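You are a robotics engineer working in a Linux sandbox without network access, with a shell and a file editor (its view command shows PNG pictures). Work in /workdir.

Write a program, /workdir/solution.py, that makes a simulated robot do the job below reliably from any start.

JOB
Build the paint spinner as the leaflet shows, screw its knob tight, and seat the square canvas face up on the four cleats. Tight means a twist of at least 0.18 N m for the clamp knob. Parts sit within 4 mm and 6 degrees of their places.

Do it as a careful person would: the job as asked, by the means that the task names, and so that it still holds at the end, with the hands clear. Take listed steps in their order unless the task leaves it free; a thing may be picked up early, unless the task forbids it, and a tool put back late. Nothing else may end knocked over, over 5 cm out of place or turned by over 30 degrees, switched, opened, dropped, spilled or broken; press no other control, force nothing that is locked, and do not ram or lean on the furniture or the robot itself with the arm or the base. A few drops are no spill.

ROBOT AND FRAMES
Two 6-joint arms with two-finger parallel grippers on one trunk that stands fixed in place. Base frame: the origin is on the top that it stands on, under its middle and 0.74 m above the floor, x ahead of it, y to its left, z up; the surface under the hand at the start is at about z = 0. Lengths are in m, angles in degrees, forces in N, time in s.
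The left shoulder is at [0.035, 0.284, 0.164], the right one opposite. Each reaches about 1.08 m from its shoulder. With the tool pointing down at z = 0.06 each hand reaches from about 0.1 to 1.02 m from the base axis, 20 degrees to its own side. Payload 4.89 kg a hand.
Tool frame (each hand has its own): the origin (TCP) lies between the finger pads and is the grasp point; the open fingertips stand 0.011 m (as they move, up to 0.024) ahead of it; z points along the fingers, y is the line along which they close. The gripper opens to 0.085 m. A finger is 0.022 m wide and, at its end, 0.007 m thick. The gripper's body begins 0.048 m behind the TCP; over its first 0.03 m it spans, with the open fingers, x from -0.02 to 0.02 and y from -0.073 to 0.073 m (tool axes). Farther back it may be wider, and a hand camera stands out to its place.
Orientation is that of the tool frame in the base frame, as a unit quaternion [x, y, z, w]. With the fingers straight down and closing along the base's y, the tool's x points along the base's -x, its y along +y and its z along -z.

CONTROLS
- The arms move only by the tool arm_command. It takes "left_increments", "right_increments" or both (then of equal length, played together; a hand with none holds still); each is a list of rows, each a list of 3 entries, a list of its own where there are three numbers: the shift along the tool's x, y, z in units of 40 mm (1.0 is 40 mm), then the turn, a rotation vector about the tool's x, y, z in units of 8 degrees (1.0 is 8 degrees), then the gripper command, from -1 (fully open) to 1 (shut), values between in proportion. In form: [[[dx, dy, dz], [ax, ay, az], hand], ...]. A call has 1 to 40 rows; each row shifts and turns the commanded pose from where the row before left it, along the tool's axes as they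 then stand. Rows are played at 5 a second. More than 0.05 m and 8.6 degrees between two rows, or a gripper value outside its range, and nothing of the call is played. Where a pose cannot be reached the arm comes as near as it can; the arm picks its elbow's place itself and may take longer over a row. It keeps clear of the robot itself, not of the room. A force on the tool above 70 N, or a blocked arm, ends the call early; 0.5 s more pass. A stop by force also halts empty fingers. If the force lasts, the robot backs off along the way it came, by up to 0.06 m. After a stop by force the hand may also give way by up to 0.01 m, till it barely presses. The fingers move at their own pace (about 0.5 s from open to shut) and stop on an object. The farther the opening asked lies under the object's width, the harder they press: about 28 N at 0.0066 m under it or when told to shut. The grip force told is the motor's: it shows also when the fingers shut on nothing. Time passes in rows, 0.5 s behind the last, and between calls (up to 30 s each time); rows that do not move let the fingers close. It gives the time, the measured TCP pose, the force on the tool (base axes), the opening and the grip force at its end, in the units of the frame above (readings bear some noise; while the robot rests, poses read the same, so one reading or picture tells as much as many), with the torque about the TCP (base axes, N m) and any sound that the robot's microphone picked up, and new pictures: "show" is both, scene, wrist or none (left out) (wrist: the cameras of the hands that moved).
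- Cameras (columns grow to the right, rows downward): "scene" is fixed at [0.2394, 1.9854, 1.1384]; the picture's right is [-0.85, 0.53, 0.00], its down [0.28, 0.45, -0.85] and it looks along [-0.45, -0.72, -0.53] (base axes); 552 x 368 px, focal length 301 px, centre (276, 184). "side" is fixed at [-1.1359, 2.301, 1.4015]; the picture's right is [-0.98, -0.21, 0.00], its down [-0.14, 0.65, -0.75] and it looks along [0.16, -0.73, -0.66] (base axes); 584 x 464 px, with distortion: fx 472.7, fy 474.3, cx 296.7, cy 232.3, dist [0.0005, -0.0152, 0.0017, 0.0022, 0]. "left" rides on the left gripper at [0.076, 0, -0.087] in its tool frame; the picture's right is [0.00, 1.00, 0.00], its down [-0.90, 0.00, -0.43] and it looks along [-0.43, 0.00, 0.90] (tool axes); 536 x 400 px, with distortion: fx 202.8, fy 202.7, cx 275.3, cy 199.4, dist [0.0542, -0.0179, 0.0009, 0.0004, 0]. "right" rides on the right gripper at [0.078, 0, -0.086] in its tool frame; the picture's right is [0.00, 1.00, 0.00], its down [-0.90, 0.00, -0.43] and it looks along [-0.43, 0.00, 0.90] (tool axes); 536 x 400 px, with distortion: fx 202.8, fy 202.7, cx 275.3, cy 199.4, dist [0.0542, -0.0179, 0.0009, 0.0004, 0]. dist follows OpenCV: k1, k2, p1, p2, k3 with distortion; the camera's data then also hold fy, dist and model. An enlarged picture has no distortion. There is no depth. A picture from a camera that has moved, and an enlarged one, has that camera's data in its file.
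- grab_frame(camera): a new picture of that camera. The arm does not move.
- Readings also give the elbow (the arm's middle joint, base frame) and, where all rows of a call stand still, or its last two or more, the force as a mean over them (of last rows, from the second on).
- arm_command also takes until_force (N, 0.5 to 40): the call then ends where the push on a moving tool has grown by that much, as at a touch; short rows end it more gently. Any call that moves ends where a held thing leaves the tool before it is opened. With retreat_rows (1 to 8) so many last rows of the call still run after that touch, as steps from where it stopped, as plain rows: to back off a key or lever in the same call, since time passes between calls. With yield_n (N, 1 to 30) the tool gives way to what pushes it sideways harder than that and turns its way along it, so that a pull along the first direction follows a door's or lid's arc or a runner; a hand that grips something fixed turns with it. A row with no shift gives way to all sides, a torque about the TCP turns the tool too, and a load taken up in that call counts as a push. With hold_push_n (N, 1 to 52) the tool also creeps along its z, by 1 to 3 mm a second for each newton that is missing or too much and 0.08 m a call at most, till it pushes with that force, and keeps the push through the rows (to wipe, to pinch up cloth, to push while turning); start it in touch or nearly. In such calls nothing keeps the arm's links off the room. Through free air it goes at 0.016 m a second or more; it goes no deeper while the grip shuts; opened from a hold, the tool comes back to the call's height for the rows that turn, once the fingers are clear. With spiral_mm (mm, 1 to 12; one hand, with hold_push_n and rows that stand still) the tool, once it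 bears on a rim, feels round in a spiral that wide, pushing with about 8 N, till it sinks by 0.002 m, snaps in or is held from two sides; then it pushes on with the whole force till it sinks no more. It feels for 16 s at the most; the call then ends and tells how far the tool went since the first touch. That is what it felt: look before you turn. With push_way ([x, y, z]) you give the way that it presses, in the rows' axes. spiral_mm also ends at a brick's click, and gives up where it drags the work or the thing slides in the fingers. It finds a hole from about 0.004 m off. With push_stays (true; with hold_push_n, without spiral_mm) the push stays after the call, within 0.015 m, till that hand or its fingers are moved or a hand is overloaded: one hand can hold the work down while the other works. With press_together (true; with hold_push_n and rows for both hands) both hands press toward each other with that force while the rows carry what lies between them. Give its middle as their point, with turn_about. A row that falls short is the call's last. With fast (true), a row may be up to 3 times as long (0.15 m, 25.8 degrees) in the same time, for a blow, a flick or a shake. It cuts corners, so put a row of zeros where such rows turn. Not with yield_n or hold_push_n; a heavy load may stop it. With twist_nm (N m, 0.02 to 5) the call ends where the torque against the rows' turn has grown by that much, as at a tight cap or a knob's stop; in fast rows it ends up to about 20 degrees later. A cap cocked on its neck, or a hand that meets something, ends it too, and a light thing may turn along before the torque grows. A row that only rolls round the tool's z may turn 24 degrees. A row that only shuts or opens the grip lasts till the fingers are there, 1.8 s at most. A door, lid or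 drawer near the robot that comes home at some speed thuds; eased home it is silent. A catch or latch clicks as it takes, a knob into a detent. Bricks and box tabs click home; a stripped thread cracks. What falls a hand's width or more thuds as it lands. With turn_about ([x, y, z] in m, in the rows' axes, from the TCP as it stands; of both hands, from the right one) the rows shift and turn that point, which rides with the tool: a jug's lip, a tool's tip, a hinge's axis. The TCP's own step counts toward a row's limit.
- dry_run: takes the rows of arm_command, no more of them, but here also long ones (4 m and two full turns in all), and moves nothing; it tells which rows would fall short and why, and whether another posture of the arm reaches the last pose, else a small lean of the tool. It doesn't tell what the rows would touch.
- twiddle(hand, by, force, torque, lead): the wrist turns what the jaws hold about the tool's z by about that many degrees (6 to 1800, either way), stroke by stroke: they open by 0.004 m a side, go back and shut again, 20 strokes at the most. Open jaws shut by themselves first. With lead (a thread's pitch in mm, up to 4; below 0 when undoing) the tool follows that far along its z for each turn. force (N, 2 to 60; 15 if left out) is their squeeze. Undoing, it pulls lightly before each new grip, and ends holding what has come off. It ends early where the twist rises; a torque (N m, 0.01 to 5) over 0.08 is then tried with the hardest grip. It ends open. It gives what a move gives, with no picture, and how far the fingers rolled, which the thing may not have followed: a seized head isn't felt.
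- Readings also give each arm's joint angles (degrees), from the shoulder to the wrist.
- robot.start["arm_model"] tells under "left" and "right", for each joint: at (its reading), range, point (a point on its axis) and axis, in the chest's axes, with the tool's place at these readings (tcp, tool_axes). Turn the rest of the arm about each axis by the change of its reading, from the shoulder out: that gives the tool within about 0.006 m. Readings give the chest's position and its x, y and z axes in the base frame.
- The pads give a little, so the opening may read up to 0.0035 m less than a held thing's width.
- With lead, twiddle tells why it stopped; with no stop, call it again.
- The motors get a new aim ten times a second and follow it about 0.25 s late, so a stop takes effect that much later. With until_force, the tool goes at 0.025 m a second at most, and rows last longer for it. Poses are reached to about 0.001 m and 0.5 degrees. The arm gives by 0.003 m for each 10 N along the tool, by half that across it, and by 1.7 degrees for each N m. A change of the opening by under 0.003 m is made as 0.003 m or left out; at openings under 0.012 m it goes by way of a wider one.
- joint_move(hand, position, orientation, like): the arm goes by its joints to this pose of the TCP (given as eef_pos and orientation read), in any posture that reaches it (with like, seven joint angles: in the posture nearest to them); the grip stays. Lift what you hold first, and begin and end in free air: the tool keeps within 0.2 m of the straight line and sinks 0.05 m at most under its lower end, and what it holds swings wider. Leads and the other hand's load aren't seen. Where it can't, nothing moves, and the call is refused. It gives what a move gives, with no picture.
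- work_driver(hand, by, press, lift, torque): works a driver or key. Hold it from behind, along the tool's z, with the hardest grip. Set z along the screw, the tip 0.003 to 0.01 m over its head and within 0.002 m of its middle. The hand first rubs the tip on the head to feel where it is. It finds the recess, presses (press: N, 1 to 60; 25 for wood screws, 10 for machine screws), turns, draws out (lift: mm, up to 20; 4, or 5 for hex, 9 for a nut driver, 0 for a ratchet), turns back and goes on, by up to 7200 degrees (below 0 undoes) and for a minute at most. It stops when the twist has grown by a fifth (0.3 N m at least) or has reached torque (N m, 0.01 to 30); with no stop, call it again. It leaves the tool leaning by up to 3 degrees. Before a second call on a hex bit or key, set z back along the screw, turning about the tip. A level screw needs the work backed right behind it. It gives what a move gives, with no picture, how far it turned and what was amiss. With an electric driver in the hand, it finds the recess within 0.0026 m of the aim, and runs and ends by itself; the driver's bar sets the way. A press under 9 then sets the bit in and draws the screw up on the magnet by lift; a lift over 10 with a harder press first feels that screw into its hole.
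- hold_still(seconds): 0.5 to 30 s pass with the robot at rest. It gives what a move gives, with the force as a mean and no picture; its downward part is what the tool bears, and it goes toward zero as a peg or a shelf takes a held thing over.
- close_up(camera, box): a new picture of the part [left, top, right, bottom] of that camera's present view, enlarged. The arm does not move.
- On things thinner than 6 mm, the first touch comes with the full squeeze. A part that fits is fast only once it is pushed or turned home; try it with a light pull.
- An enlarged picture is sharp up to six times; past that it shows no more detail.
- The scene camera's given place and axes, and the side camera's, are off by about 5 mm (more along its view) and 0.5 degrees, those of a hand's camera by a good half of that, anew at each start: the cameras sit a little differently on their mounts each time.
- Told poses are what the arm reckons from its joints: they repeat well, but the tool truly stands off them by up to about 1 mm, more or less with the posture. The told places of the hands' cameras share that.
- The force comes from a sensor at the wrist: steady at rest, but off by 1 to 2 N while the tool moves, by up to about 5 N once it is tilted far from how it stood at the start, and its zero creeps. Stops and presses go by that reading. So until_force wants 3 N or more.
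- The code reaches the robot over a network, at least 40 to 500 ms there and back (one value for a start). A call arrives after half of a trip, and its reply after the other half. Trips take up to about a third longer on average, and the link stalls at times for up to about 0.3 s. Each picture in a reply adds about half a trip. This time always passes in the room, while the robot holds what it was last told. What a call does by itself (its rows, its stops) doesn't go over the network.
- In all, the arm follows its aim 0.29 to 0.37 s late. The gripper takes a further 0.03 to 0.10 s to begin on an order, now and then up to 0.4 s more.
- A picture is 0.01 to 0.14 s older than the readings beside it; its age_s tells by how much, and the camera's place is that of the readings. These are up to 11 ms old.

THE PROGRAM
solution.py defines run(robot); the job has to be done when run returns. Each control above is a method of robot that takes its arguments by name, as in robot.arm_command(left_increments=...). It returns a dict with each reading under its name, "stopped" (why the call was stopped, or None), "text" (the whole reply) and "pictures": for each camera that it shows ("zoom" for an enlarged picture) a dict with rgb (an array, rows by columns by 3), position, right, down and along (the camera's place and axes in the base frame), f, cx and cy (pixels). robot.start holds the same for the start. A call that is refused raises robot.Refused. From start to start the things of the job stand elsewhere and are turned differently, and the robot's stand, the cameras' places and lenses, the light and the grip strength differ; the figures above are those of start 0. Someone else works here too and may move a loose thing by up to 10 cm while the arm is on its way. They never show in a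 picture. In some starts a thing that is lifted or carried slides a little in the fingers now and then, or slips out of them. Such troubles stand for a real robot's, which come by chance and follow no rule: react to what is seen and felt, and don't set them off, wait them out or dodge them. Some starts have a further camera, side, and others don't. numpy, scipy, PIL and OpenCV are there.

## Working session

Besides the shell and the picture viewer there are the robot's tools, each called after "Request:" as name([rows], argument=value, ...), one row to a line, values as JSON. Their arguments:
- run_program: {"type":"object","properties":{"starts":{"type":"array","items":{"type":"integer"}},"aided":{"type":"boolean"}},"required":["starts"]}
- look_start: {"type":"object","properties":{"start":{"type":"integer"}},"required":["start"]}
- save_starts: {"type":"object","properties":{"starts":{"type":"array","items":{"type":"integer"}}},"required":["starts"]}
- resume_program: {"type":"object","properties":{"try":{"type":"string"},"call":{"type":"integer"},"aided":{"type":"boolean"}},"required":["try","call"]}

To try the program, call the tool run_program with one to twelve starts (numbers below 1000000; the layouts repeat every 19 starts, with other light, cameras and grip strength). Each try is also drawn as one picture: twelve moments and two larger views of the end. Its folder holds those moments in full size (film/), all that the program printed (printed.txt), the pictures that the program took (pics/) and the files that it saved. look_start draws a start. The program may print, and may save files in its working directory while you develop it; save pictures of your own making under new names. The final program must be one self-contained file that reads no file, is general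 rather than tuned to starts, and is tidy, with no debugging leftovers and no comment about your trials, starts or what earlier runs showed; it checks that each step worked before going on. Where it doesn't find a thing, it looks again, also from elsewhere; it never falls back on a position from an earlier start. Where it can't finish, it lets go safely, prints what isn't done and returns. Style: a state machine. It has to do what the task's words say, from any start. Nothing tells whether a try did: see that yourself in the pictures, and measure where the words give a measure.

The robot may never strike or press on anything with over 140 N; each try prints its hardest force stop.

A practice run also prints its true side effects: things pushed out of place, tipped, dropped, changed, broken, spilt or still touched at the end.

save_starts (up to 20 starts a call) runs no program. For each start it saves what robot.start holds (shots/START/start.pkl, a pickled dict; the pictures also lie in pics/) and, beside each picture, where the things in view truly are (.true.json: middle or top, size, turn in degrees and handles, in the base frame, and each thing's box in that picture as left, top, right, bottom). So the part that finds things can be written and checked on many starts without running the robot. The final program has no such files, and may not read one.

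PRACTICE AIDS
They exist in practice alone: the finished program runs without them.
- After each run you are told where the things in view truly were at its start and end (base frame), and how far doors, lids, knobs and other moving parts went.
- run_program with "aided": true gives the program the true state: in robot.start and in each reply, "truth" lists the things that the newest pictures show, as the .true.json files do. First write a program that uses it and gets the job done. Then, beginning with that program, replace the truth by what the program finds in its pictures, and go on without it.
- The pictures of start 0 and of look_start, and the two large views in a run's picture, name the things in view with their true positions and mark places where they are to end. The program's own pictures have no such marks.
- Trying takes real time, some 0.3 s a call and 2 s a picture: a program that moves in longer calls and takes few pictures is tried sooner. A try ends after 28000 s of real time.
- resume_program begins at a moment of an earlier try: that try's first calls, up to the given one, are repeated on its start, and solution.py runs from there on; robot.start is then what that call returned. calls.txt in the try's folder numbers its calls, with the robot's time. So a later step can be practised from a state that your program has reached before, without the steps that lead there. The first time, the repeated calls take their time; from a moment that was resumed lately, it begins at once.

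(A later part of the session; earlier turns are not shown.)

```bash
cd /workdir && cat src/g_plan.py
```

```text
# ---------------------------------------------------------------------------------------- planning

FAR = 0.03                          # gaps wider than this need not be known
TRAVEL_FLOOR = 0.085                # the hands travel above every loose part
HAND_SPHERES = np.array([(0, side * y, z, r) for side in (-1, 1) for y, z, r in ((30, 0, 30), (38, -40, 38), (33, -80, 42))]
                        + [(82, 0, -98, 26), (50, 0, -118, 22), (-33, 0, -100, 36)]) * MM
PARKS = [np.array([swivel, lift, bend, lift + bend, 90.0, -15.0])
         for swivel in (-25, -50, -75, -105, 10, 45, 80) for lift, bend in ((-22, 80), (-36, 100), (-18, 50))]
SIDEWAYS_EXIT = 0.035               # how far the fingers draw back off the canvas before they rise
OVERLOOKS = ((0.22, 20), (0.28, 20), (0.28, 0), (0.3, 40))       # distance from the spinner, pitch


class Space:
    """A set of things to keep clear of."""

    def __init__(self, things):
        solids = [(solid, thing.pose) for thing in things for solid in thing.shape.solids]
        self.planes = [solid.planes @ inverse(place) for solid, place in solids]
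        self.low, self.high = (np.array([bound(apply(place, solid.corners), 0) for solid, place in solids]).reshape(-1, 3)
                               for bound in (np.min, np.max))

    def gap(self, points, radii=0.0):
        radii = np.broadcast_to(radii, len(points))
        gap, pad = FAR, FAR + radii.max()
        for k in np.flatnonzero(np.all((self.low < points.max(0) + pad) & (self.high > points.min(0) - pad), axis=1)):
            near = np.all((points > self.low[k] - pad) & (points < self.high[k] + pad), axis=1)
            if near.any():
                gap = min(gap, ((points[near] @ self.planes[k][:, :3].T + self.planes[k][:, 3]).max(1) - radii[near]).min())
        return gap


def sphere_gap(a, b):
    return (cdist(a[:, :3], b[:, :3]) - a[:, 3:] - b[:, 3]).min()


def hand_points(tool, opening):
    return apply(tool, np.vstack([fingers_at(tool, opening).shape.skin, WRIST.skin]))


class Posture:
    """An arm at certain joint angles, as spheres."""

    def __init__(self, arm, q):
        self.arm, self.q, self.tool = arm, q, arm.model.forward(q)
        self.branch = 1 if q[4] >= 0 else -1
        self.inner, self.outer = arm.model.spheres(q)
        self.hand = np.c_[apply(self.tool, HAND_SPHERES[:, :3]), HAND_SPHERES[:, 3]]
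        self.spheres = np.vstack([self.inner, self.outer, self.hand])

    @staticmethod
    def at(arm, tool, branch=1):
        """The posture for a pose of the tool, or None if there is none that steers well."""
        q = arm.model.solve(tool, branch)
        return Posture(arm, q) if q is not None and 11 < abs(q[4]) < 165 else None

    @staticmethod
    def of(arm):
        return Posture.at(arm, arm.aim, arm.branch) or Posture(arm, arm.joints)

    def shifted(self, by):
        return Posture.at(self.arm, shifted(self.tool, by), self.branch)

    def room(self, space):
        """How far the links keep clear of the space, and the arm of itself."""
        links = np.vstack([self.inner[10:], self.outer])
        return min(sphere_gap(np.vstack([self.outer[9:], self.hand]), self.inner[:21]) - 0.018,
                   sphere_gap(np.vstack([self.outer[-4:], self.hand]), self.outer[:9]),
                   space.gap(links[:, :3], links[:, 3]))

    def is_clear(self, space):
        return self.room(space) > 0.012

    def meets(self, other, margin=0.024):
        return sphere_gap(self.spheres, other.spheres) < margin

    def steps_to(self, other):
        return max(np.abs(other.q - self.q).max() / 6, norm(other.tool[:3, 3] - self.tool[:3, 3]) / 0.028)

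    @property
    def strain(self):
        """How awkward it is: near a joint's limit, folded up, stretched out, singular or across."""
        bend, wrist, roll = self.q[2], abs(self.q[4]), abs(self.q[5])
        return (max(bend - 143, 0) / 10 + max(55 - bend, 0) / 25 + max(30 - wrist, wrist - 150, 0) / 8
                + max(roll - 140, 0) / 20 + roll / 600 + 3 * max(-self.arm.model.side * self.tool[1, 3] - 0.1, 0))


class Router:
    """Finds the way of an arm, with what it holds, from one pose in free air to another."""

    chance = np.random.default_rng(0)

    def __init__(self, scene, arm):
        self.arm = arm
        self.space = Space(scene.obstacles(arm.load))
        self.load = apply(arm.grip, arm.load.shape.skin) if arm.load else np.zeros((1, 3))

    def body(self, tool):
        return np.vstack([hand_points(tool, self.arm.width), apply(tool, self.load)])

    def slacks(self, posture, other):
        """By how much each gap is wider than a travelling arm needs; the first two are to the robot."""
        yield sphere_gap(posture.spheres, other.spheres) - 0.021
        load = np.insert(apply(posture.tool, self.load[::7]), 3, 0.02, axis=1)
        yield sphere_gap(load, np.vstack([other.spheres, posture.inner, posture.outer[:16]]))
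        yield posture.room(self.space) - 0.01
        body = self.body(posture.tool)
        yield body[:, 2].min() - TRAVEL_FLOOR
        yield self.space.gap(body) - 0.018

    def has_room(self, posture, other):
        return min(itertools.islice(self.slacks(posture, other), 2)) > 0.002

    def viewpoint(self, tool):
        """The posture for a place to look from, if there is room for it."""
        posture = Posture.at(self.arm, tool)
        return posture if posture and posture.is_clear(self.space) and self.space.gap(self.body(tool)) > 0.015 else None

    def stops(self, start, goal):
        """Postures by way of which the arm might go: over both ends, and scattered between them."""
        for end, height in itertools.product((start, goal), (0.03, 0.06, 0.1, 0.15, 0.22)):
            yield end.shifted(height * UP)
            yield end.shifted(0.5 * height * UP + self.chance.normal(0, 0.05, 3))
            yield end.shifted(0.2 * height * UP + self.chance.normal(0, 0.03, 3))
        for spread in np.linspace(5, 40, 60):
            q = self.chance.normal(start.q + (goal.q - start.q) * self.chance.uniform(0, 1, 6), spread)
            q[3] = q[1] + q[2] + self.chance.normal(0, spread)
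            yield Posture.at(self.arm, shifted(self.arm.model.forward(q), 0.06 * UP), np.sign(q[4]))

    def route(self, start, goal, other):
        """Postures that lead from start to goal past the other arm's posture, or None."""
        ends = [(end, np.fromiter(self.slacks(end, other), float) - MM) for end in (start, goal)]

        def allows(posture):
            """Close to an end the gaps may be as narrow as they are there."""
            least = np.min([slacks + 0.5 * max(np.abs(posture.hand - end.hand)[:, :2].max() - 0.015, 0)
                            for end, slacks in ends], axis=0).clip(max=0)
            return (self.arm.model.solve(posture.tool, posture.branch) is not None
                    and all(slack > bound for slack, bound in zip(self.slacks(posture, other), least)))

        def leg(a, b):
            angles = np.linspace(a.q, b.q, int(a.steps_to(b)) + 2)
            if all(allows(Posture(self.arm, angles[k])) for k in sorted(range(1, len(angles) - 1), key=lambda k: k % 3)):
                return [Posture(self.arm, q) for q in angles]
            return None

        direct = leg(start, goal)
        if direct:
            return direct
        ahead = [goal] + [stop for stop in self.stops(start, goal) if stop and allows(stop)]
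        ways, way, length = [], [start], 0.0
        while goal in ahead:
            ways += [(length + way[-1].steps_to(stop) + 2, stop, way) for stop in ahead]
            ways.sort(key=lambda option: -option[0] - option[1].steps_to(goal))
            onward = None
            while not onward:
                if not ways:
                    return None
                length, stop, way = ways.pop()
                onward = stop in ahead and leg(way[-1], stop)
            way = way + onward
            ahead.remove(stop)
        return way


class Hold(NamedTuple):
    """A way to hold a part, in millimetres in its frame."""
    width: float
    height: float                   # of the point between the pads
    lowest: float                   # how low the fingertips may go
    pitches: tuple                  # how far the hand may lean from the part's axis
    cost: float = 0.0
    along: float = 0.0              # where along an arm
    depth: float = 10.0             # how far the fingertips go past the point at most


SHALLOW, STEEP = (0, 10, 20, 30, 40, 50), (0, 10, 20, 30, 40, 50, 60, 75, 90, 105, 120)
ARM_HOLDS = [Hold(22, 6, 1.8, SHALLOW[:3], cost, side * x) for side in (-1, 1) for x, cost in ((43, 0), (58, 1), (79, 3))]
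HOLDS = {BEARING: [Hold(31, 5, 1.8, SHALLOW)], KNOB: [Hold(35, 10, 2.5, SHALLOW)],
         WASHER: [Hold(31, 2, -2, SHALLOW), Hold(31, 3, 1.2, SHALLOW, 2)],
         HUB: [Hold(58, 29, 17, STEEP), Hold(8, 53, 44, STEEP, 1.5)], LOWER_ARM: ARM_HOLDS, UPPER_ARM: ARM_HOLDS,
         CLEAT: [Hold(27, 36.3, 23, STEEP), Hold(27, 36.3, 23, STEEP, 0.8, depth=5), Hold(10, 43, 39.3, SHALLOW, 2.5)]}


class Grasp(NamedTuple):
    tool: np.ndarray                # in the part's frame
    width: float
    cost: float
    leeway: float = 0.003           # by how much the fingers may close otherwise than to the width


def grasp_at(point, closing, fingers, depth, width, cost, aside=0.0):
    """The grasp that has this point between the pads, `depth` behind the fingertips."""
    axes = np.column_stack([np.cross(closing, fingers), closing, fingers])
    return Grasp(pose(point - axes @ (aside, 0, fingertip_reach(width) - depth), axes), width, cost)


def corner_offset(pitch):
    """Leaning fingers hold a low thing so far off their middle, toward their lowest corner."""
    return -np.sign(pitch) * np.interp(abs(pitch), (0, 20, 30, 40), (0, 5, 5.5, 8.5))


def grasps(part):
    """The grasps in which a part keeps its pose as the fingers close."""
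    if part.shape is CANVAS:
        top = max((heading(a) for a in range(0, 360, 90)), key=lambda way: part.pose[2, :3] @ way)
        return [grasp_at(CANVAS.middle + 0.065 * top + along * np.cross(UP, top), side * UP,
                         turn((0, 0, lean)) @ -top, 0.009, 0.017, abs(lean) / 40 + 30 * abs(along))
                for lean in range(-45, 46, 15) for side in (-1, 1) for along in (0, -0.015, 0.015)]
    level = azimuth_of(np.cross(part.pose[2, :3], UP))
    azimuths = (-90, 90) if part.shape in ARMS else level + np.arange(0, 360, 15)
    found = []
    for hold, azimuth in itertools.product(HOLDS[part.shape], azimuths):
        for pitch in sorted({side * pitch for pitch in hold.pitches for side in (-1, 1)}):
            room, lean = hold.height - hold.lowest, np.radians(abs(pitch))
            aside = corner_offset(pitch) * (room < 10)
            depth = min((room - (11 - abs(aside)) * np.sin(lean)) / max(np.cos(lean), 0.01), hold.depth)
            if depth > 0:
                found.append(grasp_at(np.array([hold.along, 0, hold.height]) * MM, heading(azimuth),
                                      turn(pitch * heading(azimuth)) @ -UP, depth * MM, hold.width * MM,
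                                      hold.cost + abs(pitch) / (15 if room < 10 else 60), aside * MM))
    return found


def pinches(part):
    """Rough grasps from any side, close to the ground, good for moving a part out of a tight spot."""
    azimuths = yaw_of(part.pose) + np.arange(0, 360, 180 if part.shape in ARMS else 20)
    found = []
    for azimuth, pitch, roll in itertools.product(azimuths, range(-45, 46, 15), (0, -12, 12)):
        axes = turn(roll * heading(azimuth)) @ tool_down(azimuth, pitch)
        across = (part.corners - part.middle) @ axes[:, 1]
        grasp = grasp_at(part.middle + axes[:, 1] * (across.max() + across.min()) / 2, axes[:, 1], axes[:, 2], 0,
                         np.ptp(across), abs(roll) / 6 + 50 * np.ptp(across), corner_offset(pitch) * MM)
        lowest = min(fingers_at(grasp.tool, grasp.width + spare).corners[:, 2].min() for spare in (-0.015, 0.009))
        tool = shifted(grasp.tool, UP * (part.corners[:, 2].min() + 0.002 - lowest))
        found.append(grasp._replace(tool=inverse(part.pose) @ tool, leeway=grasp.width - 0.007))
    return [grasp for grasp in found if grasp.width < 0.075]


def lean_of(tool):
    return angle_between(tool[:3, 2], -UP)


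def lean_cost(tool):
    lean = lean_of(tool)
    return lean / 25 + (lean / 45) ** 2


class Reach(NamedTuple):
    """How a hand comes in to a pose: from `hover` straight to `there`, with its fingers so far apart."""
    cost: float
    there: Posture
    hover: Posture
    opening: float


class Planner:
    """Chooses the arm, the grasp and the postures with which to take a part to one of some goals."""

    def __init__(self, scene, part, shunned=()):
        self.scene, self.part, self.shunned = scene, part, shunned
        self.everything = Space(scene.obstacles(part))
        self.fixed = Space([scene.room, scene.board] + [thing for thing in scene.seats if thing is not part])
        self.loose = Space([scene.mast, scene.leaflets] + scene.known(part, *scene.seats))
        self.screens = [scene.mast, scene.leaflets] + scene.known(part, *scene.seats)

    def reach(self, arm, tool, back, openings, branch=1):
        postures = [Posture.at(arm, shifted(tool, k * back), branch) for k in (0, 1)]
        if not all(posture and posture.is_clear(self.everything) for posture in postures):
            return None
        cost = max(p.strain for p in postures) + lean_cost(tool)
        cost += sum(3 for hand, old in self.shunned if hand is arm and norm(turn_vector((inverse(old) @ tool)[:3, :3])) < 25
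                    and norm(old[:3, 3] - tool[:3, 3]) < 0.04)
        options = []
        for rank, opening in enumerate(openings):
            points = hand_points(tool, opening)
            gap = min(self.loose.gap(points + k * back) for k in (0, 0.3, 0.65, 1))
            if gap > 0.003 and min(self.fixed.gap(points + k * back) for k in (0, 0.5, 1)) > 0.001:
                options.append(Reach(cost + 0.7 * rank + 4 * max(1 - gap / 0.014, 0) ** 2, *postures, opening))
                if gap > 0.009:
                    break
        if not options:
            return None
        above = postures[1].shifted(0.07 * UP) or postures[1]
        for rank, park in enumerate(self.scene.parks[arm.other]):
            if not any(posture.meets(park) for posture in (above, *postures)):
                best = min(options, key=lambda option: option.cost)
                return best._replace(cost=best.cost + 0.5 * (rank > 0))
        return None

    def sees(self, reach, point):
        eye = (reach.hover.tool @ reach.hover.arm.camera.mount)[:3, 3]
        return not any(screen.hides([point], eye, 0.008) for screen in self.screens if screen.distance([point])[0] > 0.009)

    def pick(self, arm, grasp):
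        tool = self.part.pose @ grasp.tool
        if lean_of(tool) > 62 or not Posture.at(arm, tool) or self.fixed.gap(hand_points(tool, grasp.width)) < 0.3 * MM:
            return None
        tip = apply(tool, (0, 0, fingertip_reach(grasp.width)))
        rise = self.part.corners[:, 2].max() - tip[2] + 0.03
        openings = [min(grasp.width + spare, FULL_OPENING) for spare in (0.018, 0.009)]
        for way in [UP] + [-tool[:3, 2]] * (lean_of(tool) > 5):
            reach = self.reach(arm, tool, way * rise / max(way[2], 0.7), openings)
            if reach and abs(way @ tool[:3, 1]) < 0.12:
                return reach._replace(cost=reach.cost + grasp.cost + 5 * (not self.sees(reach, self.part.middle)))
        return None

    def put(self, arm, grip, width, goals, rise, budget=np.inf):
        """The best way to bring the part, held at `grip`, down onto one of the goals."""
        tools = [goal @ inverse(grip) for goal in goals]
        level_canvas = self.part.shape is CANVAS and tilt_of(goals[0]) < 45
        branches = (1, -1) if level_canvas else (1,)
        options = [(self.skew_cost(goal, tool), Posture.at(arm, tool, branch))
                   for goal, tool in zip(goals, tools) for branch in branches if self.skew_cost(goal, tool) < budget]
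        best = None
        for skew, posture in sorted((o for o in options if o[1]), key=lambda o: round(o[0] + o[1].strain, 1)):
            if skew + posture.strain + lean_cost(posture.tool) + 0.1 > budget:
                break
            reach = self.reach(arm, posture.tool, rise * UP, [width + 0.01], posture.branch)
            if reach and skew + reach.cost < budget and (not level_canvas or self.watch_posts(reach)):
                budget = skew + reach.cost
                best = reach._replace(cost=budget)
        return best

    def overlooks(self):
        """Postures in which a hand's camera overlooks the spinner, with their lines of sight, the best first."""
        middle, found = self.scene.spinner[:3, 3] + 0.1 * UP, []
        for arm in self.scene.parks:
            router = Router(self.scene, arm)
            for (rank, (distance, pitch)), yaw in itertools.product(enumerate(OVERLOOKS), range(0, 360, 20)):
                posture = router.viewpoint(pose(middle, tool_down(yaw, pitch)) @ pose((-0.042, 0, -distance)))
                if posture:
                    eye = apply(posture.tool, arm.camera.mount[:3, 3])
                    sight = np.c_[np.linspace(eye, middle, 8), np.linspace(0, 0.07, 8)][:-2]
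                    found.append((0.5 * rank + posture.strain, posture, sight))
        return [option[1:] for option in sorted(found, key=lambda option: option[0])]

    def watch_posts(self, put):
        """Where the other hand can watch while this one puts the canvas down and draws back sideways."""
        away = self.reach(put.there.arm, put.there.tool @ pose(-SIDEWAYS_EXIT * UP), 0.04 * UP, [put.opening], put.there.branch)
        busy = away and np.vstack([posture.spheres for posture in (put.there, put.hover, away.there, away.hover)])
        return [posture for posture, sight in self.overlooks if away and posture.arm is not put.there.arm
                and sphere_gap(sight, busy) > 0 and sphere_gap(posture.spheres, busy) > 0.03]

    def skew_cost(self, goal, tool):
        """A cleat is aimed best with the fingers closing along the cross's arm, which swings aside but cannot slide."""
        askew = abs(wrap(azimuth_of(goal[:3, 3] - self.scene.spinner[:3, 3]) - azimuth_of(tool[:3, 1]), 180))
        return max(askew - 8, 0) / 15 if self.part.shape is CLEAT else 0.0

    def transfer(self, choice, goals, rise, budget):
        """The grasp of this choice and the two reaches that cost least, or None."""
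        options = [(grasp.cost + lean_cost(self.part.pose @ grasp.tool) + lean_cost(goals[0] @ grasp.tool), grasp)
                   for grasp in choice if goals and lean_of(goals[0] @ grasp.tool) < 92]
        best = None
        for least, grasp in sorted(options, key=lambda option: option[0]):
            if least + 0.4 > budget:
                break
            for arm in self.scene.parks:
                pick = self.pick(arm, grasp)
                put = pick and self.put(arm, inverse(grasp.tool), grasp.width, goals, rise, budget - pick.cost)
                if put:
                    best, budget = (grasp, pick, put), pick.cost + put.cost
        return best

    def stations(self):
        """Ways for one hand to come down over the knob while the other straddles an end of the cross, the best first."""
        spinner, options = self.scene.spinner, []
        over_knob = apply(spinner, (0, 0, 0.092 + fingertip_reach(0.035)))
        for arm in self.scene.parks:
            rolls = [pose(over_knob, tool_down(yaw)) for yaw in range(0, 360, 20)]
            workers = list(filter(None, (self.reach(arm, tool, 0.07 * UP, [0.05]) for tool in rolls)))
            swept = [worker.there.shifted(z * UP) for worker in workers for z in (-0.008, 0.03, 0.07)]
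            for azimuth, pitch, lean in itertools.product(range(0, 360, 90), (35, 45, 60), range(-30, 31, 15)):
                end = spinner @ upright(0.107 * heading(azimuth) + 0.072 * UP, azimuth) @ pose(rotation=turn((lean, 0, 0)))
                tool = end @ pose(-0.005 * UP, tool_down(180, pitch)) @ pose(-0.023 * UP)
                helper = workers and self.reach(arm.other, tool, -0.05 * tool[:3, 2], [0.045])
                if not helper:
                    continue
                gap = min(sphere_gap(helper.there.spheres, posture.spheres) for posture in swept if posture)
                free = [worker for worker in workers if not helper.hover.meets(worker.hover)]
                if gap > 0.005 and free:
                    worker = min(free, key=lambda worker: worker.cost)
                    options.append((worker.cost + helper.cost + abs(lean) / 15 + 2 * (gap < 0.02), worker, helper))
        return [option[1:] for option in sorted(options, key=lambda option: option[0])]
```

```bash
cd /workdir && cat src/h_pilot.py
```

```text
# --------------------------------------------------------------------------------- moving and looking

class Pilot:
    """Brings the arms from place to place without touching anything."""

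    def __init__(self, scene):
        self.scene = scene

    def choose_parks(self, arms):
        space = Space([self.scene.room, self.scene.mast, self.scene.leaflets])
        for arm in arms:
            self.scene.parks[arm] = [park for park in (Posture(arm, q) for q in PARKS)
                                     if park.is_clear(space) and space.gap(park.hand[:, :3], park.hand[:, 3]) > 0.02]

    @staticmethod
    def follow(routes):
        """Moves along the routes in turn; tells whether there were any."""
        for route in routes or ():
            for singular, steps in itertools.groupby(zip(route, route[1:]), lambda step: min(abs(p.q[4]) for p in step) < 10):
                postures = [posture for _, posture in steps]
                if singular:
                    postures[-1].arm.swing_to(postures[-1].tool, postures[-1].q)
                else:
                    postures[-1].arm.glide(*[posture.tool for posture in postures], step=0.045)
        return bool(routes)

    def routes(self, start, waiting, goal, then=(), make_room=True):
        """The route on which the other arm makes room and the route to the goal, or None."""
        router, other_router = Router(self.scene, goal.arm), Router(self.scene, goal.arm.other)
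        parks = (park for park in [waiting] + self.scene.parks.get(goal.arm.other, []) * make_room
                 if all(router.has_room(posture, park) for posture in (goal, *then))
                 and (park is waiting or other_router.has_room(park, start)))
        for park in itertools.islice(parks, 5):
            way = router.route(start, goal, park)
            aside = way and ([park] if park is waiting else other_router.route(waiting, park, start))
            if aside:
                return [aside, way]
        return None

    def go(self, goal, then=(), make_room=True):
        """Moves an arm to a posture, with room for those in `then`; tells whether there was a way."""
        return self.follow(self.routes(Posture.of(goal.arm), Posture.of(goal.arm.other), goal, then, make_room))

    def go_both(self, *goals):
        """Moves both arms to their postures, in whichever order there is a way."""
        for first, second in itertools.permutations(goals):
            routes = self.routes(Posture.of(first.arm), Posture.of(second.arm), first)
            more = routes and self.routes(routes[0][-1], first, second, make_room=False)
            if more:
                return self.follow(routes + more)
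        return False

    def park(self, arm):
        return any(self.go(park, make_room=False) for park in self.scene.parks.get(arm, []))

    def travel(self, goal, *then):
        if not (self.go(goal, then) or self.park(goal.arm) and self.go(goal, then)):
            raise Trouble(f"there is no free way for the {goal.arm.name} arm")

    def visit(self, arm, tool):
        """Goes to a place to look from, if there is room for it."""
        posture = Router(self.scene, arm).viewpoint(tool)
        return bool(posture) and self.go(posture)


LOOKOUTS = ((0.47, 0.33, -12), (0.34, 0.33, -30), (0.27, 0.08, -25), (0.45, 0.08, -12))     # x, y, pitch
FURTHER_LOOKOUTS = ((0.52, 0.2, 5), (0.5, 0.5, 0), (0.36, 0.52, -15), (0.25, 0.2, -15), (0.52, -0.03, 5))
SPINDLE_VIEWS = ((0, (70, 0, 200)), (-100, (50, 70, 170)), (-100, (10, 0, 120)),    # yaw, the tip in the tool frame
                 (0, (20, 0, 60)), (100, (10, 0, 120)), (100, (50, -70, 170)))


class Lookout:
    """Keeps the scene up to date with the hand cameras."""

    def __init__(self, rig, scene, pilot):
        self.arms, self.scene, self.pilot = rig.arms, scene, pilot

    @staticmethod
    def overhead(arm):
        return pose((0.42, 0.38 * arm.model.side, 0.36), tool_down())

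    def sweep(self, lookouts, height=0.34):
        """Wide views of the table from these places, and from their mirror images."""
        views = []
        for arm in self.arms:
            if not arm.load:
                arm.jaws(FULL_OPENING)
            for x, y, pitch in lookouts:
                if self.pilot.visit(arm, pose((x, y * arm.model.side, height), tool_down(0, pitch))):
                    views.append(arm.camera.look_wide())
            self.pilot.visit(arm, self.overhead(arm))
        return views

    def calibrate(self, arm):
        """Finds how the camera truly sits, by looking at the spindle's tip from several sides."""
        foot, camera, seen = self.scene.foot, arm.camera, []
        tip = apply(foot.pose, SPINDLE_TIP.middle)
        for yaw, offset in SPINDLE_VIEWS:
            rotation = tool_down(yaw - 45 * arm.model.side)
            if self.pilot.visit(arm, pose(tip - rotation @ offset * MM, rotation)):
                view = camera.look_at(tip, 0.015)
                guess = search(view, SPINDLE_TIP, search(view, FOOT, [foot.pose], 0.018), 0.004)[0]
                fit = Fit([view], SPINDLE_TIP, guess, (0.003, 0.003, 0.003, 0, 0, 0))
                if fit.share > 0.25:
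                    seen.append((view, view.project(apply(fit.pose, SPINDLE_TIP.middle))))
        height = apply(self.scene.resting(FOOT, np.eye(3), foot.middle), SPINDLE_TIP.middle)[2]

        def misses(x):
            camera.correction = pose(x[3:6], turn(x[6:]))
            errors = [(view.project(x[:3]) - pixel) * view.pixel_size(x[:3]) / (0.12 * MM) for view, pixel in seen]
            return np.r_[np.ravel(errors), x[3:6] / (3 * MM), x[6:] / 0.25, (x[2] - height) / (0.3 * MM)]

        best = least_squares(misses, np.r_[tip, np.zeros(6)], x_scale=[MM] * 6 + [0.1] * 3).x
        if np.abs(misses(best)).max() > 6 or len(seen) < 4:
            camera.correction, foot.pose = np.eye(4), None
            raise Trouble(f"the {arm.name} camera's views of the spindle disagree")
        self.scene.place_spinner(pose(best[:3] - SPINDLE_TIP.middle))

    def inspect(self, arm, part):
        """Takes a close look at a loose part; where it is not found there, a wide one."""
        scene, before = self.scene, part.pose
        view = arm.camera.look_at(part.corners, 0.012)
        value, place = scene.examine(view, part.shape, part.middle, yaw_of(before), 0.01, scene.known(part))
        if value > 0.5:
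            part.pose = most_like(part.shape, place, before)
            return True
        scene.find([arm.camera.look_wide()], [part])
        return False

    @staticmethod
    def gauge(arm, watcher):
        """Measures how the held part lies between the fingers, with the camera of the watching hand."""
        part, tool = arm.load, arm.tool
        near = part.corners.clip(tool[:3, 3] - 0.09, tool[:3, 3] + 0.09)
        view = watcher.camera.look_at(near, 0.006) if watcher is arm else watcher.camera.look_at(part.corners, 0.015)
        screens = [fingers_at(tool, arm.width), Thing(WRIST, tool)] * (watcher is not arm)
        pads = tool @ pose((0, 0, 0.015))
        best = None
        for reach, angles in ((0, ()), (0.008, (0,)), (0.015, range(-30, 31, 3))):
            guesses = [pads @ pose(rotation=turn((0, angle, 0))) @ inverse(pads) @ part.pose for angle in angles]
            guess = search(view, part.shape, guesses, reach, screens, level=watcher is not arm)[0] if reach else part.pose
            fit = Fit([view], part.shape, guess, (0.002, 0.001, 0.002, 1, 3, 1), screens, axes=tool[:3, :3])
            best = fit if best is None or fit.share > best.share + 0.05 else best
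            if reach and best.share > 0.6:
                break
        if best.share < 0.35:
            raise Trouble(f"the {part.name} does not lie in the fingers as it should")
        part.pose, arm.grip = best.pose, inverse(tool) @ best.pose

    def peek(self, arm, group, points):
        """A view of these points, from a little aside if the hand or its load would hide the group."""
        def shown(tool):
            eye = apply(tool, arm.camera.mount[:3, 3])
            outline = apply(self.scene.spinner, group.outline(apply(inverse(self.scene.spinner), eye))[0])
            screens = fingers_at(tool, arm.width), Thing(arm.load.shape, tool @ arm.grip)
            return 1 - np.any([screen.hides(outline, eye) for screen in screens], axis=0).mean()

        here = arm.aim
        if arm.load and shown(here) < 0.3:
            asides = [shifted(here, 0.07 * heading(azimuth)) for azimuth in range(0, 360, 45)]
            if any(self.pilot.visit(arm, aside) for aside in sorted(asides, key=shown)[:3:-1]):
                view = arm.camera.look_at(points, 0.003)
                arm.glide(here)
                return view
        return arm.camera.look_at(points, 0.003)

    def locate(self, arm, *screens):
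        """Measures where the spinner stands and how it is turned; it is trouble if it has moved far."""
        scene = self.scene
        parts = [part for part in scene.seats if part not in (scene.foot, scene.bearing)] or list(scene.seats)
        group = Group([Thing(part.shape, scene.seats[part]) for part in parts])
        radius = 0.08 if scene.lower in parts or screens else 0.03
        ring = [radius * heading(a) + (group.middle[2] + z) * UP for a in range(0, 360, 45) for z in (-0.005, 0.025)]
        view = self.peek(arm, group, apply(scene.spinner, ring))
        screens = scene.known(*parts) + list(screens)

        def fit_within(reach, yaws):
            guesses = [scene.spinner @ upright((0, 0, 0), yaw) for yaw in (yaws if scene.hub in parts else [0])]
            guess = search(view, group, guesses, reach, screens)[0]
            return Fit([view], group, guess, (0.003, 0.003, 0, 0, 0, 3 * (scene.hub in parts)), screens)

        near = far = fit_within(0.006, range(-6, 7, 2))
        if near.share < 0.45:
            far = fit_within(0.03, range(0, 360, 3))
        scene.lost = max(near.share, far.share) < 0.3
        if scene.lost:
            raise Trouble("the spinner is not where it was")
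        if far.share > near.share + 0.1:
            scene.place_spinner(far.pose)
            raise Trouble("the spinner has moved or turned")
        scene.place_spinner(near.pose)

    def overlook(self, skip):
        """Brings an empty hand to where it overlooks the spinner, passing over the best few places."""
        for posture, sight in Planner(self.scene, None).overlooks[skip::3]:
            if not posture.arm.load and self.pilot.go(posture):
                if sphere_gap(sight, Posture.of(posture.arm.other).spheres) > 0 or self.pilot.park(posture.arm.other):
                    return posture.arm
        raise Trouble("no hand finds a place from which to overlook the spinner")

    def find_hole(self, arm, goal):
        """The goal of a cleat, moved to just where its hole shows."""
        place = upright(np.r_[goal[:2, 3], self.scene.lower.pose[2, 3]])
        view = arm.camera.look_at(apply(place, HOLE.middle), 0.012)
        fit = Fit([view], HOLE, search(view, HOLE, [place], 0.004, [arm.load])[0], (0.002, 0.002, 0, 0, 0, 0), [arm.load])
        return shifted(goal, fit.pose[:3, 3] - place[:3, 3]) if fit.share > 0.4 else goal

    def is_seated(self, arm, part, seat):
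        """Whether the part shows down on its seat; its pose becomes the one at which it shows, or None."""
        shape, screens = part.shape, self.scene.known(part)
        guess = place = self.scene.spinner @ seat
        view = arm.camera.look_at(apply(place, shape.corners.clip(-0.08, 0.08)), 0.012)
        play = 0.002 if shape is CANVAS else 0.0005
        if shape is CANVAS:
            guess = search(view, shape, [place @ upright((0, 0, 0), yaw) for yaw in range(-45, 45)], 0.006, screens)[0]
        fits = [Fit([view], shape, shifted(guess, rise * MM * UP), (play, play, 0.002, 1, 1, 2), screens)
                for rise in (0, *range(-9 if shape is KNOB else 3, 30, 3))]
        fit = max(fits, key=lambda fit: fit.share + 0.08 * (fit is fits[0]))
        part.pose = fit.pose if fit.share > 0.45 else None
        miss = apply(fit.pose, shape.middle) - apply(place, shape.middle)
        return fit.share > 0.45 and norm(miss[:2]) < 0.005 and miss[2] < 0.0045 and tilt_of(fit.pose) < 5
```

```bash
cd /workdir && cat src/i_job.py
```

```text
# ------------------------------------------------------------------------------------------- the job

class Step:
    """One step of the leaflet, with its lengths given in millimetres."""

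    def __init__(self, words, shape, height, entry=0.0, fall=0.0, yaw=0.0, out=0.0):
        self.words, self.shape = words, shape
        self.seat = upright((height * UP + out * heading(yaw)) * MM, yaw)   # in the spinner's frame
        self.entry = entry * MM     # how far above its seat the part first meets the spinner
        self.fall = fall * MM       # how far above its seat it is let go, where it must not be pressed


TIGHTENING = Step("screw the knob tight", KNOB, 82)
LEAFLET = [Step("slide the bearing onto the spindle", BEARING, 24, 32),
           Step("set the hub on the bearing", HUB, 34, 22),
           Step("lay the lower arm into the hub", LOWER_ARM, 66, 27.5),
           Step("lay the upper arm across it", UPPER_ARM, 66, 27.5, yaw=90),
           Step("put the washer on the stud", WASHER, 78, 15.5, fall=3.5),
           Step("start the knob on the stud", KNOB, 90.3, 3.2),
           TIGHTENING,
           *[Step("put in a cleat", CLEAT, 67, 11, fall=2, yaw=yaw, out=ARM_HOLES[1]) for yaw in (0, 180, 90, 270)],
           Step("seat the canvas", CANVAS, 105.3, 10, fall=2, yaw=45)]
KNOB_TORQUE = 0.3                   # N m, well over the 0.18 that count as tight
KNOB_TRAVEL = 10 * MM               # the fingers follow the knob down no farther than this
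OUTWARD_BIAS = 0.3 * MM             # a hole that is pressed on tips outward, so its pin is aimed that way
NUDGES = ((0, 0, 0), (0, 1, 0), (0, -1, 0), (1, 0, 0), (-1, 0, 0), (0, 0, 2), (0, 0, -2),    # mm, mm, degrees
          (1, 1, 0), (-1, 1, 0), (-1, -1, 0), (1, -1, 0))
MOST_TROUBLES = 12                  # at one step
MOST_FUMBLES = 3                    # in one grip, before the part is laid down and taken anew


class State(enum.Enum):
    START = enum.auto()
    CALIBRATE = enum.auto()
    SURVEY = enum.auto()
    DECIDE = enum.auto()
    PLAN = enum.auto()
    APPROACH = enum.auto()
    GRASP = enum.auto()
    SET_ASIDE = enum.auto()
    CARRY = enum.auto()
    INSERT = enum.auto()
    CHECK = enum.auto()
    TIGHTEN = enum.auto()
    AUDIT = enum.auto()
    RECOVER = enum.auto()
    FINISH = enum.auto()
    GIVE_UP = enum.auto()
    END = enum.auto()


class Job:
    """The state machine: each state is the method of its name, which gives the next state."""

    def __init__(self, robot):
        self.rig, self.scene = Rig(robot), Scene()
        self.pilot = Pilot(self.scene)
        self.lookout = Lookout(self.rig, self.scene, self.pilot)
        self.uncalibrated = list(self.rig.arms)
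        self.views = []             # wide views that have not yet been searched for the parts
        self.done = set()           # the steps of the leaflet that have been seen to be done
        self.in_doubt = False       # whether the spinner may have changed since it was last seen
        self.troubles = collections.Counter()   # for each count of steps done
        self.fumbles = 0
        self.shunned = []           # the grasps that have been tried at this step
        self.moved = set()          # the parts that have been laid down elsewhere
        self.detour = False         # whether the part must first be laid down in a freer place
        self.step = self.part = self.origin = self.arm = self.grasp_plan = self.pick = self.put = None

    def run(self):
        state = State.START
        while state is not State.END:
            try:
                state = getattr(self, state.name.lower())()
            except Trouble as trouble:
                print(f"{state.name}: {trouble}")
                state = State.RECOVER

    # What the states share

    @property
    def to_do(self):
        return [step for step in LEAFLET if step not in self.done]

    @property
    def shape(self):
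        """The shape of the part that is due."""
        return self.to_do[0].shape

    @property
    def open_steps(self):
        """The steps that this part can do; a cleat may take any free hole."""
        return [step for step in self.to_do if step.shape is self.shape and step is not TIGHTENING]

    @property
    def candidates(self):
        return [part for part in self.scene.known(*self.scene.seats) if part.shape is self.shape]

    @property
    def holding(self):
        return any(arm.load for arm in self.rig.arms)

    @property
    def rise(self):
        return {CANVAS: 0.04, CLEAT: 0.032}.get(self.part.shape, 0.07)

    @property
    def watcher(self):
        """The hand whose camera guides the part; its own would see the canvas only edge on."""
        return self.arm.other if self.part.shape is CANVAS else self.arm

    def goals(self, steps):
        """The poses in which the part may be let go."""
        return [self.scene.spinner @ step.seat @ upright(step.fall * UP, yaw)
                for step in steps for yaw in range(0, 360, step.shape.symmetry or 15)]

    def spare_places(self, as_it_is):
        """Poses in which the part can be laid down, in its present attitude or in the one that suits it best."""
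        part, axis = self.part, self.part.pose[:3, 2]
        if part.shape is CANVAS:
            return []
        rest = turn(80 * unit(np.cross(UP, axis + (1e-6, 0, 0)))) @ UP if part.shape is CLEAT else UP
        attitude = swing(axis, axis if as_it_is else rest) @ part.pose[:3, :3]
        return [shifted(place, 0.002 * UP) for place in self.scene.spare_places(part, attitude)]

    def let_go(self, opening):
        arm = self.arm
        arm.load = None
        arm.jaws(opening)
        sideways = self.part.shape is CANVAS and tilt_of(self.part.pose) < 45
        out = arm.aim @ pose(-SIDEWAYS_EXIT * sideways * UP)
        arm.glide(out, out, shifted(out, (0.04 if sideways else 0.07) * UP), step=0.015)

    def verify(self, arm, part, step):
        """Looks whether the part sits as the step asks, and if so counts the step as done."""
        if self.lookout.is_seated(arm, part, step.seat):
            self.scene.build_in(part, step.seat)
            self.done.add(step)
        return step in self.done

    # The states

    def start(self):
        for arm in self.rig.arms:
            arm.glide(self.lookout.overhead(arm), step=0.04)
        return State.DECIDE

    def decide(self):
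        if self.uncalibrated:
            return State.CALIBRATE
        if self.scene.lost:
            return State.SURVEY
        if self.holding and (self.detour or self.fumbles >= MOST_FUMBLES or self.part.shape is not self.shape):
            return State.SET_ASIDE
        if self.in_doubt:
            return State.AUDIT
        if self.holding:
            return State.CARRY
        if not self.to_do:
            return State.FINISH
        if self.to_do[0] is TIGHTENING:
            return State.TIGHTEN
        return State.PLAN if self.candidates else State.SURVEY

    def calibrate(self):
        scene = self.scene
        self.views = self.lookout.sweep(LOOKOUTS + FURTHER_LOOKOUTS * bool(self.troubles))
        scene.find_board(self.views)
        scene.find(self.views, [scene.foot, scene.canvas])
        if scene.foot.pose is None:
            raise Trouble("the foot was not found")
        self.pilot.choose_parks(self.rig.arms)
        while self.uncalibrated:
            self.lookout.calibrate(self.uncalibrated[0])
            self.uncalibrated.pop(0)
        scene.find_board(self.views)
        return State.SURVEY

    def survey(self):
        scene, held = self.scene, [arm.load for arm in self.rig.arms]
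        self.in_doubt |= scene.lost
        views, self.views = self.views or self.lookout.sweep(LOOKOUTS), []
        if not scene.take_stock(views, held):
            scene.take_stock(views + self.lookout.sweep(FURTHER_LOOKOUTS), held)
        scene.lost = False
        if not self.candidates and self.to_do[0] is not TIGHTENING:
            self.in_doubt = True
            raise Trouble(f"the {self.shape.name} was not found")
        return State.DECIDE

    def plan(self):
        scene = self.scene
        if self.shape is HUB:
            scene.place_spinner(upright(scene.spinner[:3, 3], scene.freest_yaw()))
        for way, dearest in (("direct", 6), ("direct", 11), ("aside", 20), ("direct", np.inf), ("pinch", np.inf)):
            for self.part in sorted(self.candidates, key=lambda part: tilt_of(part.pose) > 45):
                if way == "aside" and self.part in self.moved:
                    continue
                self.detour = way != "direct"
                goals = self.spare_places(as_it_is=way == "pinch") if self.detour else self.goals(self.open_steps)
                choice = pinches(self.part) if way == "pinch" else grasps(self.part)
                plan = Planner(scene, self.part, self.shunned).transfer(choice, goals, self.rise, dearest)
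                if plan:
                    self.grasp_plan, self.pick, self.put = plan
                    self.arm = self.pick.there.arm
                    self.shunned.append((self.arm, self.pick.there.tool))
                    return State.APPROACH
        self.part.pose = None
        raise Trouble(f"there is no way to take hold of the {self.part.name}")

    def approach(self):
        arm, pick = self.arm, self.pick
        arm.jaws(pick.opening)
        if not self.pilot.go(pick.hover, (pick.there, self.put.hover, self.put.there)):
            self.pilot.travel(pick.hover, pick.there)
        if not self.lookout.inspect(arm, self.part):
            raise Trouble(f"the {self.part.name} is not where it was")
        change = inverse(pick.there.tool) @ self.part.pose @ self.grasp_plan.tool
        if norm(change[:3, 3]) > 0.004 or norm(turn_vector(change[:3, :3])) > 7:
            self.shunned.pop()
            raise Trouble(f"the {self.part.name} lies otherwise than it seemed to")
        return State.GRASP

    def grasp(self):
        arm, part, pick = self.arm, self.part, self.pick
        there = part.pose @ self.grasp_plan.tool
        hover = shifted(there, pick.hover.tool[:3, 3] - pick.there.tool[:3, 3])
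        arm.settle(hover)
        if arm.move(there, step=0.004, until_force=5) and norm(arm.tool[:3, 3] - there[:3, 3]) > 0.002:
            arm.glide(hover, step=0.015)
            raise Trouble(f"the fingers met something on their way to the {part.name}")
        arm.jaws(0.0)
        if abs(arm.width + 0.001 - self.grasp_plan.width) > self.grasp_plan.leeway:
            arm.jaws(pick.opening)
            arm.glide(hover, step=0.015)
            raise Trouble(f"the fingers did not close on the {part.name} as they should")
        arm.load, arm.grip = part, inverse(arm.tool) @ part.pose
        self.origin, self.fumbles = part.pose, 0
        if arm.move(shifted(there, 0.014 * UP), hover, step=0.005, until_force=12):
            arm.move(there, step=0.005, until_force=12)
            arm.load = None
            arm.jaws(pick.opening)
            arm.glide(hover, step=0.015)
            raise Trouble(f"the {part.name} is caught on something")
        return State.DECIDE

    def set_aside(self):
        arm, part, planner = self.arm, self.part, Planner(self.scene, self.part)
        choices = [self.spare_places(as_it_is) for as_it_is in (self.grasp_plan.leeway > 0.003, True)]
        for goals in filter(None, choices + [[shifted(self.origin, 0.002 * UP)]]):
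            put = planner.put(arm, arm.grip, arm.width, goals, self.rise)
            if put and self.pilot.go(put.hover, [put.there]):
                arm.move(shifted(put.there.tool, -0.006 * UP), step=0.003, until_force=4)
                self.let_go(put.opening)
                part.pose = self.scene.resting(part.shape, part.pose[:3, :3], part.middle)
                self.moved.add(part)
                return State.RECOVER
        raise Trouble(f"there is no place to lay the {part.name} down")

    def carry(self):
        arm, planner = self.arm, Planner(self.scene, self.part)
        if self.watcher is arm:
            self.lookout.gauge(arm, arm)
        self.put = planner.put(arm, arm.grip, arm.width, self.goals(self.open_steps), self.rise)
        if not self.put:
            return State.SET_ASIDE
        if self.watcher is arm:
            self.pilot.travel(self.put.hover, self.put.there)
        elif not any(self.pilot.go_both(self.put.hover, post) for post in planner.watch_posts(self.put)[:4]):
            raise Trouble("there is no free way to the spinner for both hands")
        return State.INSERT

    def insert(self):
        scene, arm, part = self.scene, self.arm, self.part
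        self.lookout.locate(self.watcher)
        self.lookout.gauge(arm, self.watcher)
        step = self.step = min(self.open_steps, key=lambda step: norm((scene.spinner @ step.seat - part.pose)[:2, 3]))
        goal = most_like(part.shape, self.goals([step])[0], part.pose)
        if angle_between(part.pose[:3, 2], UP) > 8:
            raise Trouble(f"the {part.name} has turned in the fingers")
        if part.shape is CLEAT:
            goal = self.lookout.find_hole(arm, goal)
            goal = shifted(goal, OUTWARD_BIAS * unit((goal - scene.spinner)[:3, 3] * (1, 1, 0)))
        there = goal @ inverse(arm.grip)
        arm.settle(shifted(there, (step.entry - step.fall + 0.003) * UP))
        self.in_doubt = True
        home = self.ease_in(there) if part.shape in (CLEAT, CANVAS) else self.feel_in(goal)
        if not home:
            self.in_doubt = part.shape is CANVAS
            arm.glide(shifted(arm.aim, step.entry * UP), step=0.002)
            arm.glide(shifted(there, self.rise * UP), step=0.015)
            raise Trouble(f"the {part.name} did not go onto its seat")
        self.let_go(self.put.opening)
        return State.CHECK

    def feel_in(self, goal):
        """Lowers the held part till it bears, nudging it where it catches; tells whether it got home."""
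        arm = self.arm
        for x, y, spin in NUDGES:
            there = goal @ upright((x * MM, y * MM, 0), spin) @ inverse(arm.grip)
            level = shifted(there, UP * (arm.aim[2, 3] - there[2, 3]))
            arm.move(level)
            arm.move(there, step=0.002, until_force=9, yield_n=1.5)
            if arm.tool[2, 3] - there[2, 3] < 0.0015:
                return True
        return False

    def ease_in(self, there):
        """Lowers the held part bit by bit, giving way to the springy cross; tells whether it got home."""
        arm, most = self.arm, 1.2 if self.part.shape is CANVAS else 2.2
        free, push = arm.feel(arm.aim), np.zeros(3)
        for _ in range(30):
            bears = push[2] > 1.2
            if norm(push[:2]) > (0.35 if bears else 0.7):
                shift = 0.8 * MM * unit(push * (1, 1, 0))
            elif push[2] > most or arm.tool[2, 3] - there[2, 3] < 0.5 * MM:
                return not bears
            else:
                shift = -MM * UP
            push = arm.feel(shifted(arm.aim, shift)) - free
        return False

    def check(self):
        if self.part.shape is not CANVAS:
            self.lookout.locate(self.watcher)
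        if not self.verify(self.watcher, self.part, self.step):
            raise Trouble(f"the {self.part.name} does not sit in its place")
        self.shunned = []
        self.in_doubt = len(self.to_do) == 1    # the cleats are counted over before the canvas hides them
        return State.DECIDE

    def tighten(self):
        scene = self.scene
        for worker, helper in Planner(scene, None).stations()[:6]:
            for reach in (worker, helper):
                reach.there.arm.jaws(reach.opening)
            if self.pilot.go_both(worker.hover, helper.hover):
                break
        else:
            raise Trouble("there is no room for both hands at the spinner")
        arm, before = worker.there.arm, scene.spinner
        self.lookout.locate(arm)
        change = scene.spinner @ inverse(before)
        self.in_doubt = True
        try:
            arm.other.settle(change @ helper.hover.tool)
            if arm.other.move(change @ helper.there.tool, step=0.004, until_force=4):
                raise Trouble("the hand that is to hold the cross met something")
            arm.other.jaws(0.028)
            arm.settle(change @ worker.there.tool)
            tight = self.screw(arm)
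        finally:
            for reach in (worker, helper):
                hand = reach.there.arm
                hand.jaws(reach.opening)
                hand.glide(shifted(hand.aim, reach.hover.tool[:3, 3] - reach.there.tool[:3, 3]), step=0.015)
        self.lookout.locate(arm)
        if not (tight and self.verify(arm, scene.knob, TIGHTENING)):
            raise Trouble("the knob is not screwed down tight")
        self.in_doubt = False
        return State.DECIDE

    def screw(self, arm):
        """Turns the knob down, stroke by stroke; tells whether the twist rose to the torque wanted."""
        lowest = arm.tool[2, 3] - KNOB_TRAVEL
        for _ in range(5):
            angle = float(np.clip(360 * (arm.tool[2, 3] - lowest) / (THREAD_PITCH * MM), 30, 1800))
            reply = self.rig.call("twiddle", hand=arm.name, by=angle, lead=THREAD_PITCH, torque=KNOB_TORQUE)
            arm.aim, arm.opening = arm.tool, arm.width
            if "torque asked for" in (reply["stopped"] or ""):
                return True
        return False

    def audit(self):
        """Looks the spinner over from above, for the part that is due and for the cleats."""
        scene, shape = self.scene, self.shape
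        arm = self.lookout.overlook(self.troubles[len(self.done)])
        if shape is CANVAS:
            self.count_over(arm, CANVAS)
            shape = CLEAT
        if self.to_do:
            self.lookout.locate(arm, *[Thing(shape, scene.spinner @ step.seat) for step in self.to_do if step.shape is shape])
            self.count_over(arm, shape)
        self.in_doubt = False
        return State.DECIDE

    def count_over(self, arm, shape):
        """Forgets which parts of this shape are built in, and finds it out anew."""
        scene = self.scene
        steps = [step for step in LEAFLET if step.shape is shape and step is not TIGHTENING]
        seats = [(scene.spinner @ step.seat)[:3, 3] for step in steps]
        parts = [part for part in scene.parts if part.shape is shape and part is not arm.other.load
                 and (part.pose is None or cdist([part.pose[:3, 3]], seats).min() < 0.035)]
        for part in parts:
            scene.seats.pop(part, None)
            part.pose = None
        self.done -= set(steps)
        for step in steps:
            unplaced = [part for part in parts if part.pose is None]
            if unplaced:
                self.verify(arm, unplaced[0], step)

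    def recover(self):
        self.troubles[len(self.done)] += 1
        self.fumbles += 1
        if self.troubles[len(self.done)] > MOST_TROUBLES:
            return State.GIVE_UP
        if self.holding:
            self.rig.call("hold_still", seconds=1.0)
            if self.arm.width < 0.004:
                self.arm.load = self.part.pose = None
                self.in_doubt = True
        return State.DECIDE

    def finish(self):
        for arm in self.rig.arms:
            self.pilot.park(arm)
        print("The spinner is built, its knob is tight and the canvas is seated.")
        return State.END

    def give_up(self):
        with contextlib.suppress(Trouble):
            if self.holding:
                self.set_aside()
        with contextlib.suppress(Trouble):
            if self.holding:
                self.arm.move(shifted(self.arm.aim, -self.arm.aim[2, 3] * UP), step=0.005, until_force=4)
                self.let_go(self.arm.width + 0.01)
        for arm in self.rig.arms:
            with contextlib.suppress(Trouble):
                self.pilot.park(arm)
        print("Not done:", "; ".join(step.words for step in self.to_do))
        return State.END


def run(robot):
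    Job(robot).run()
```

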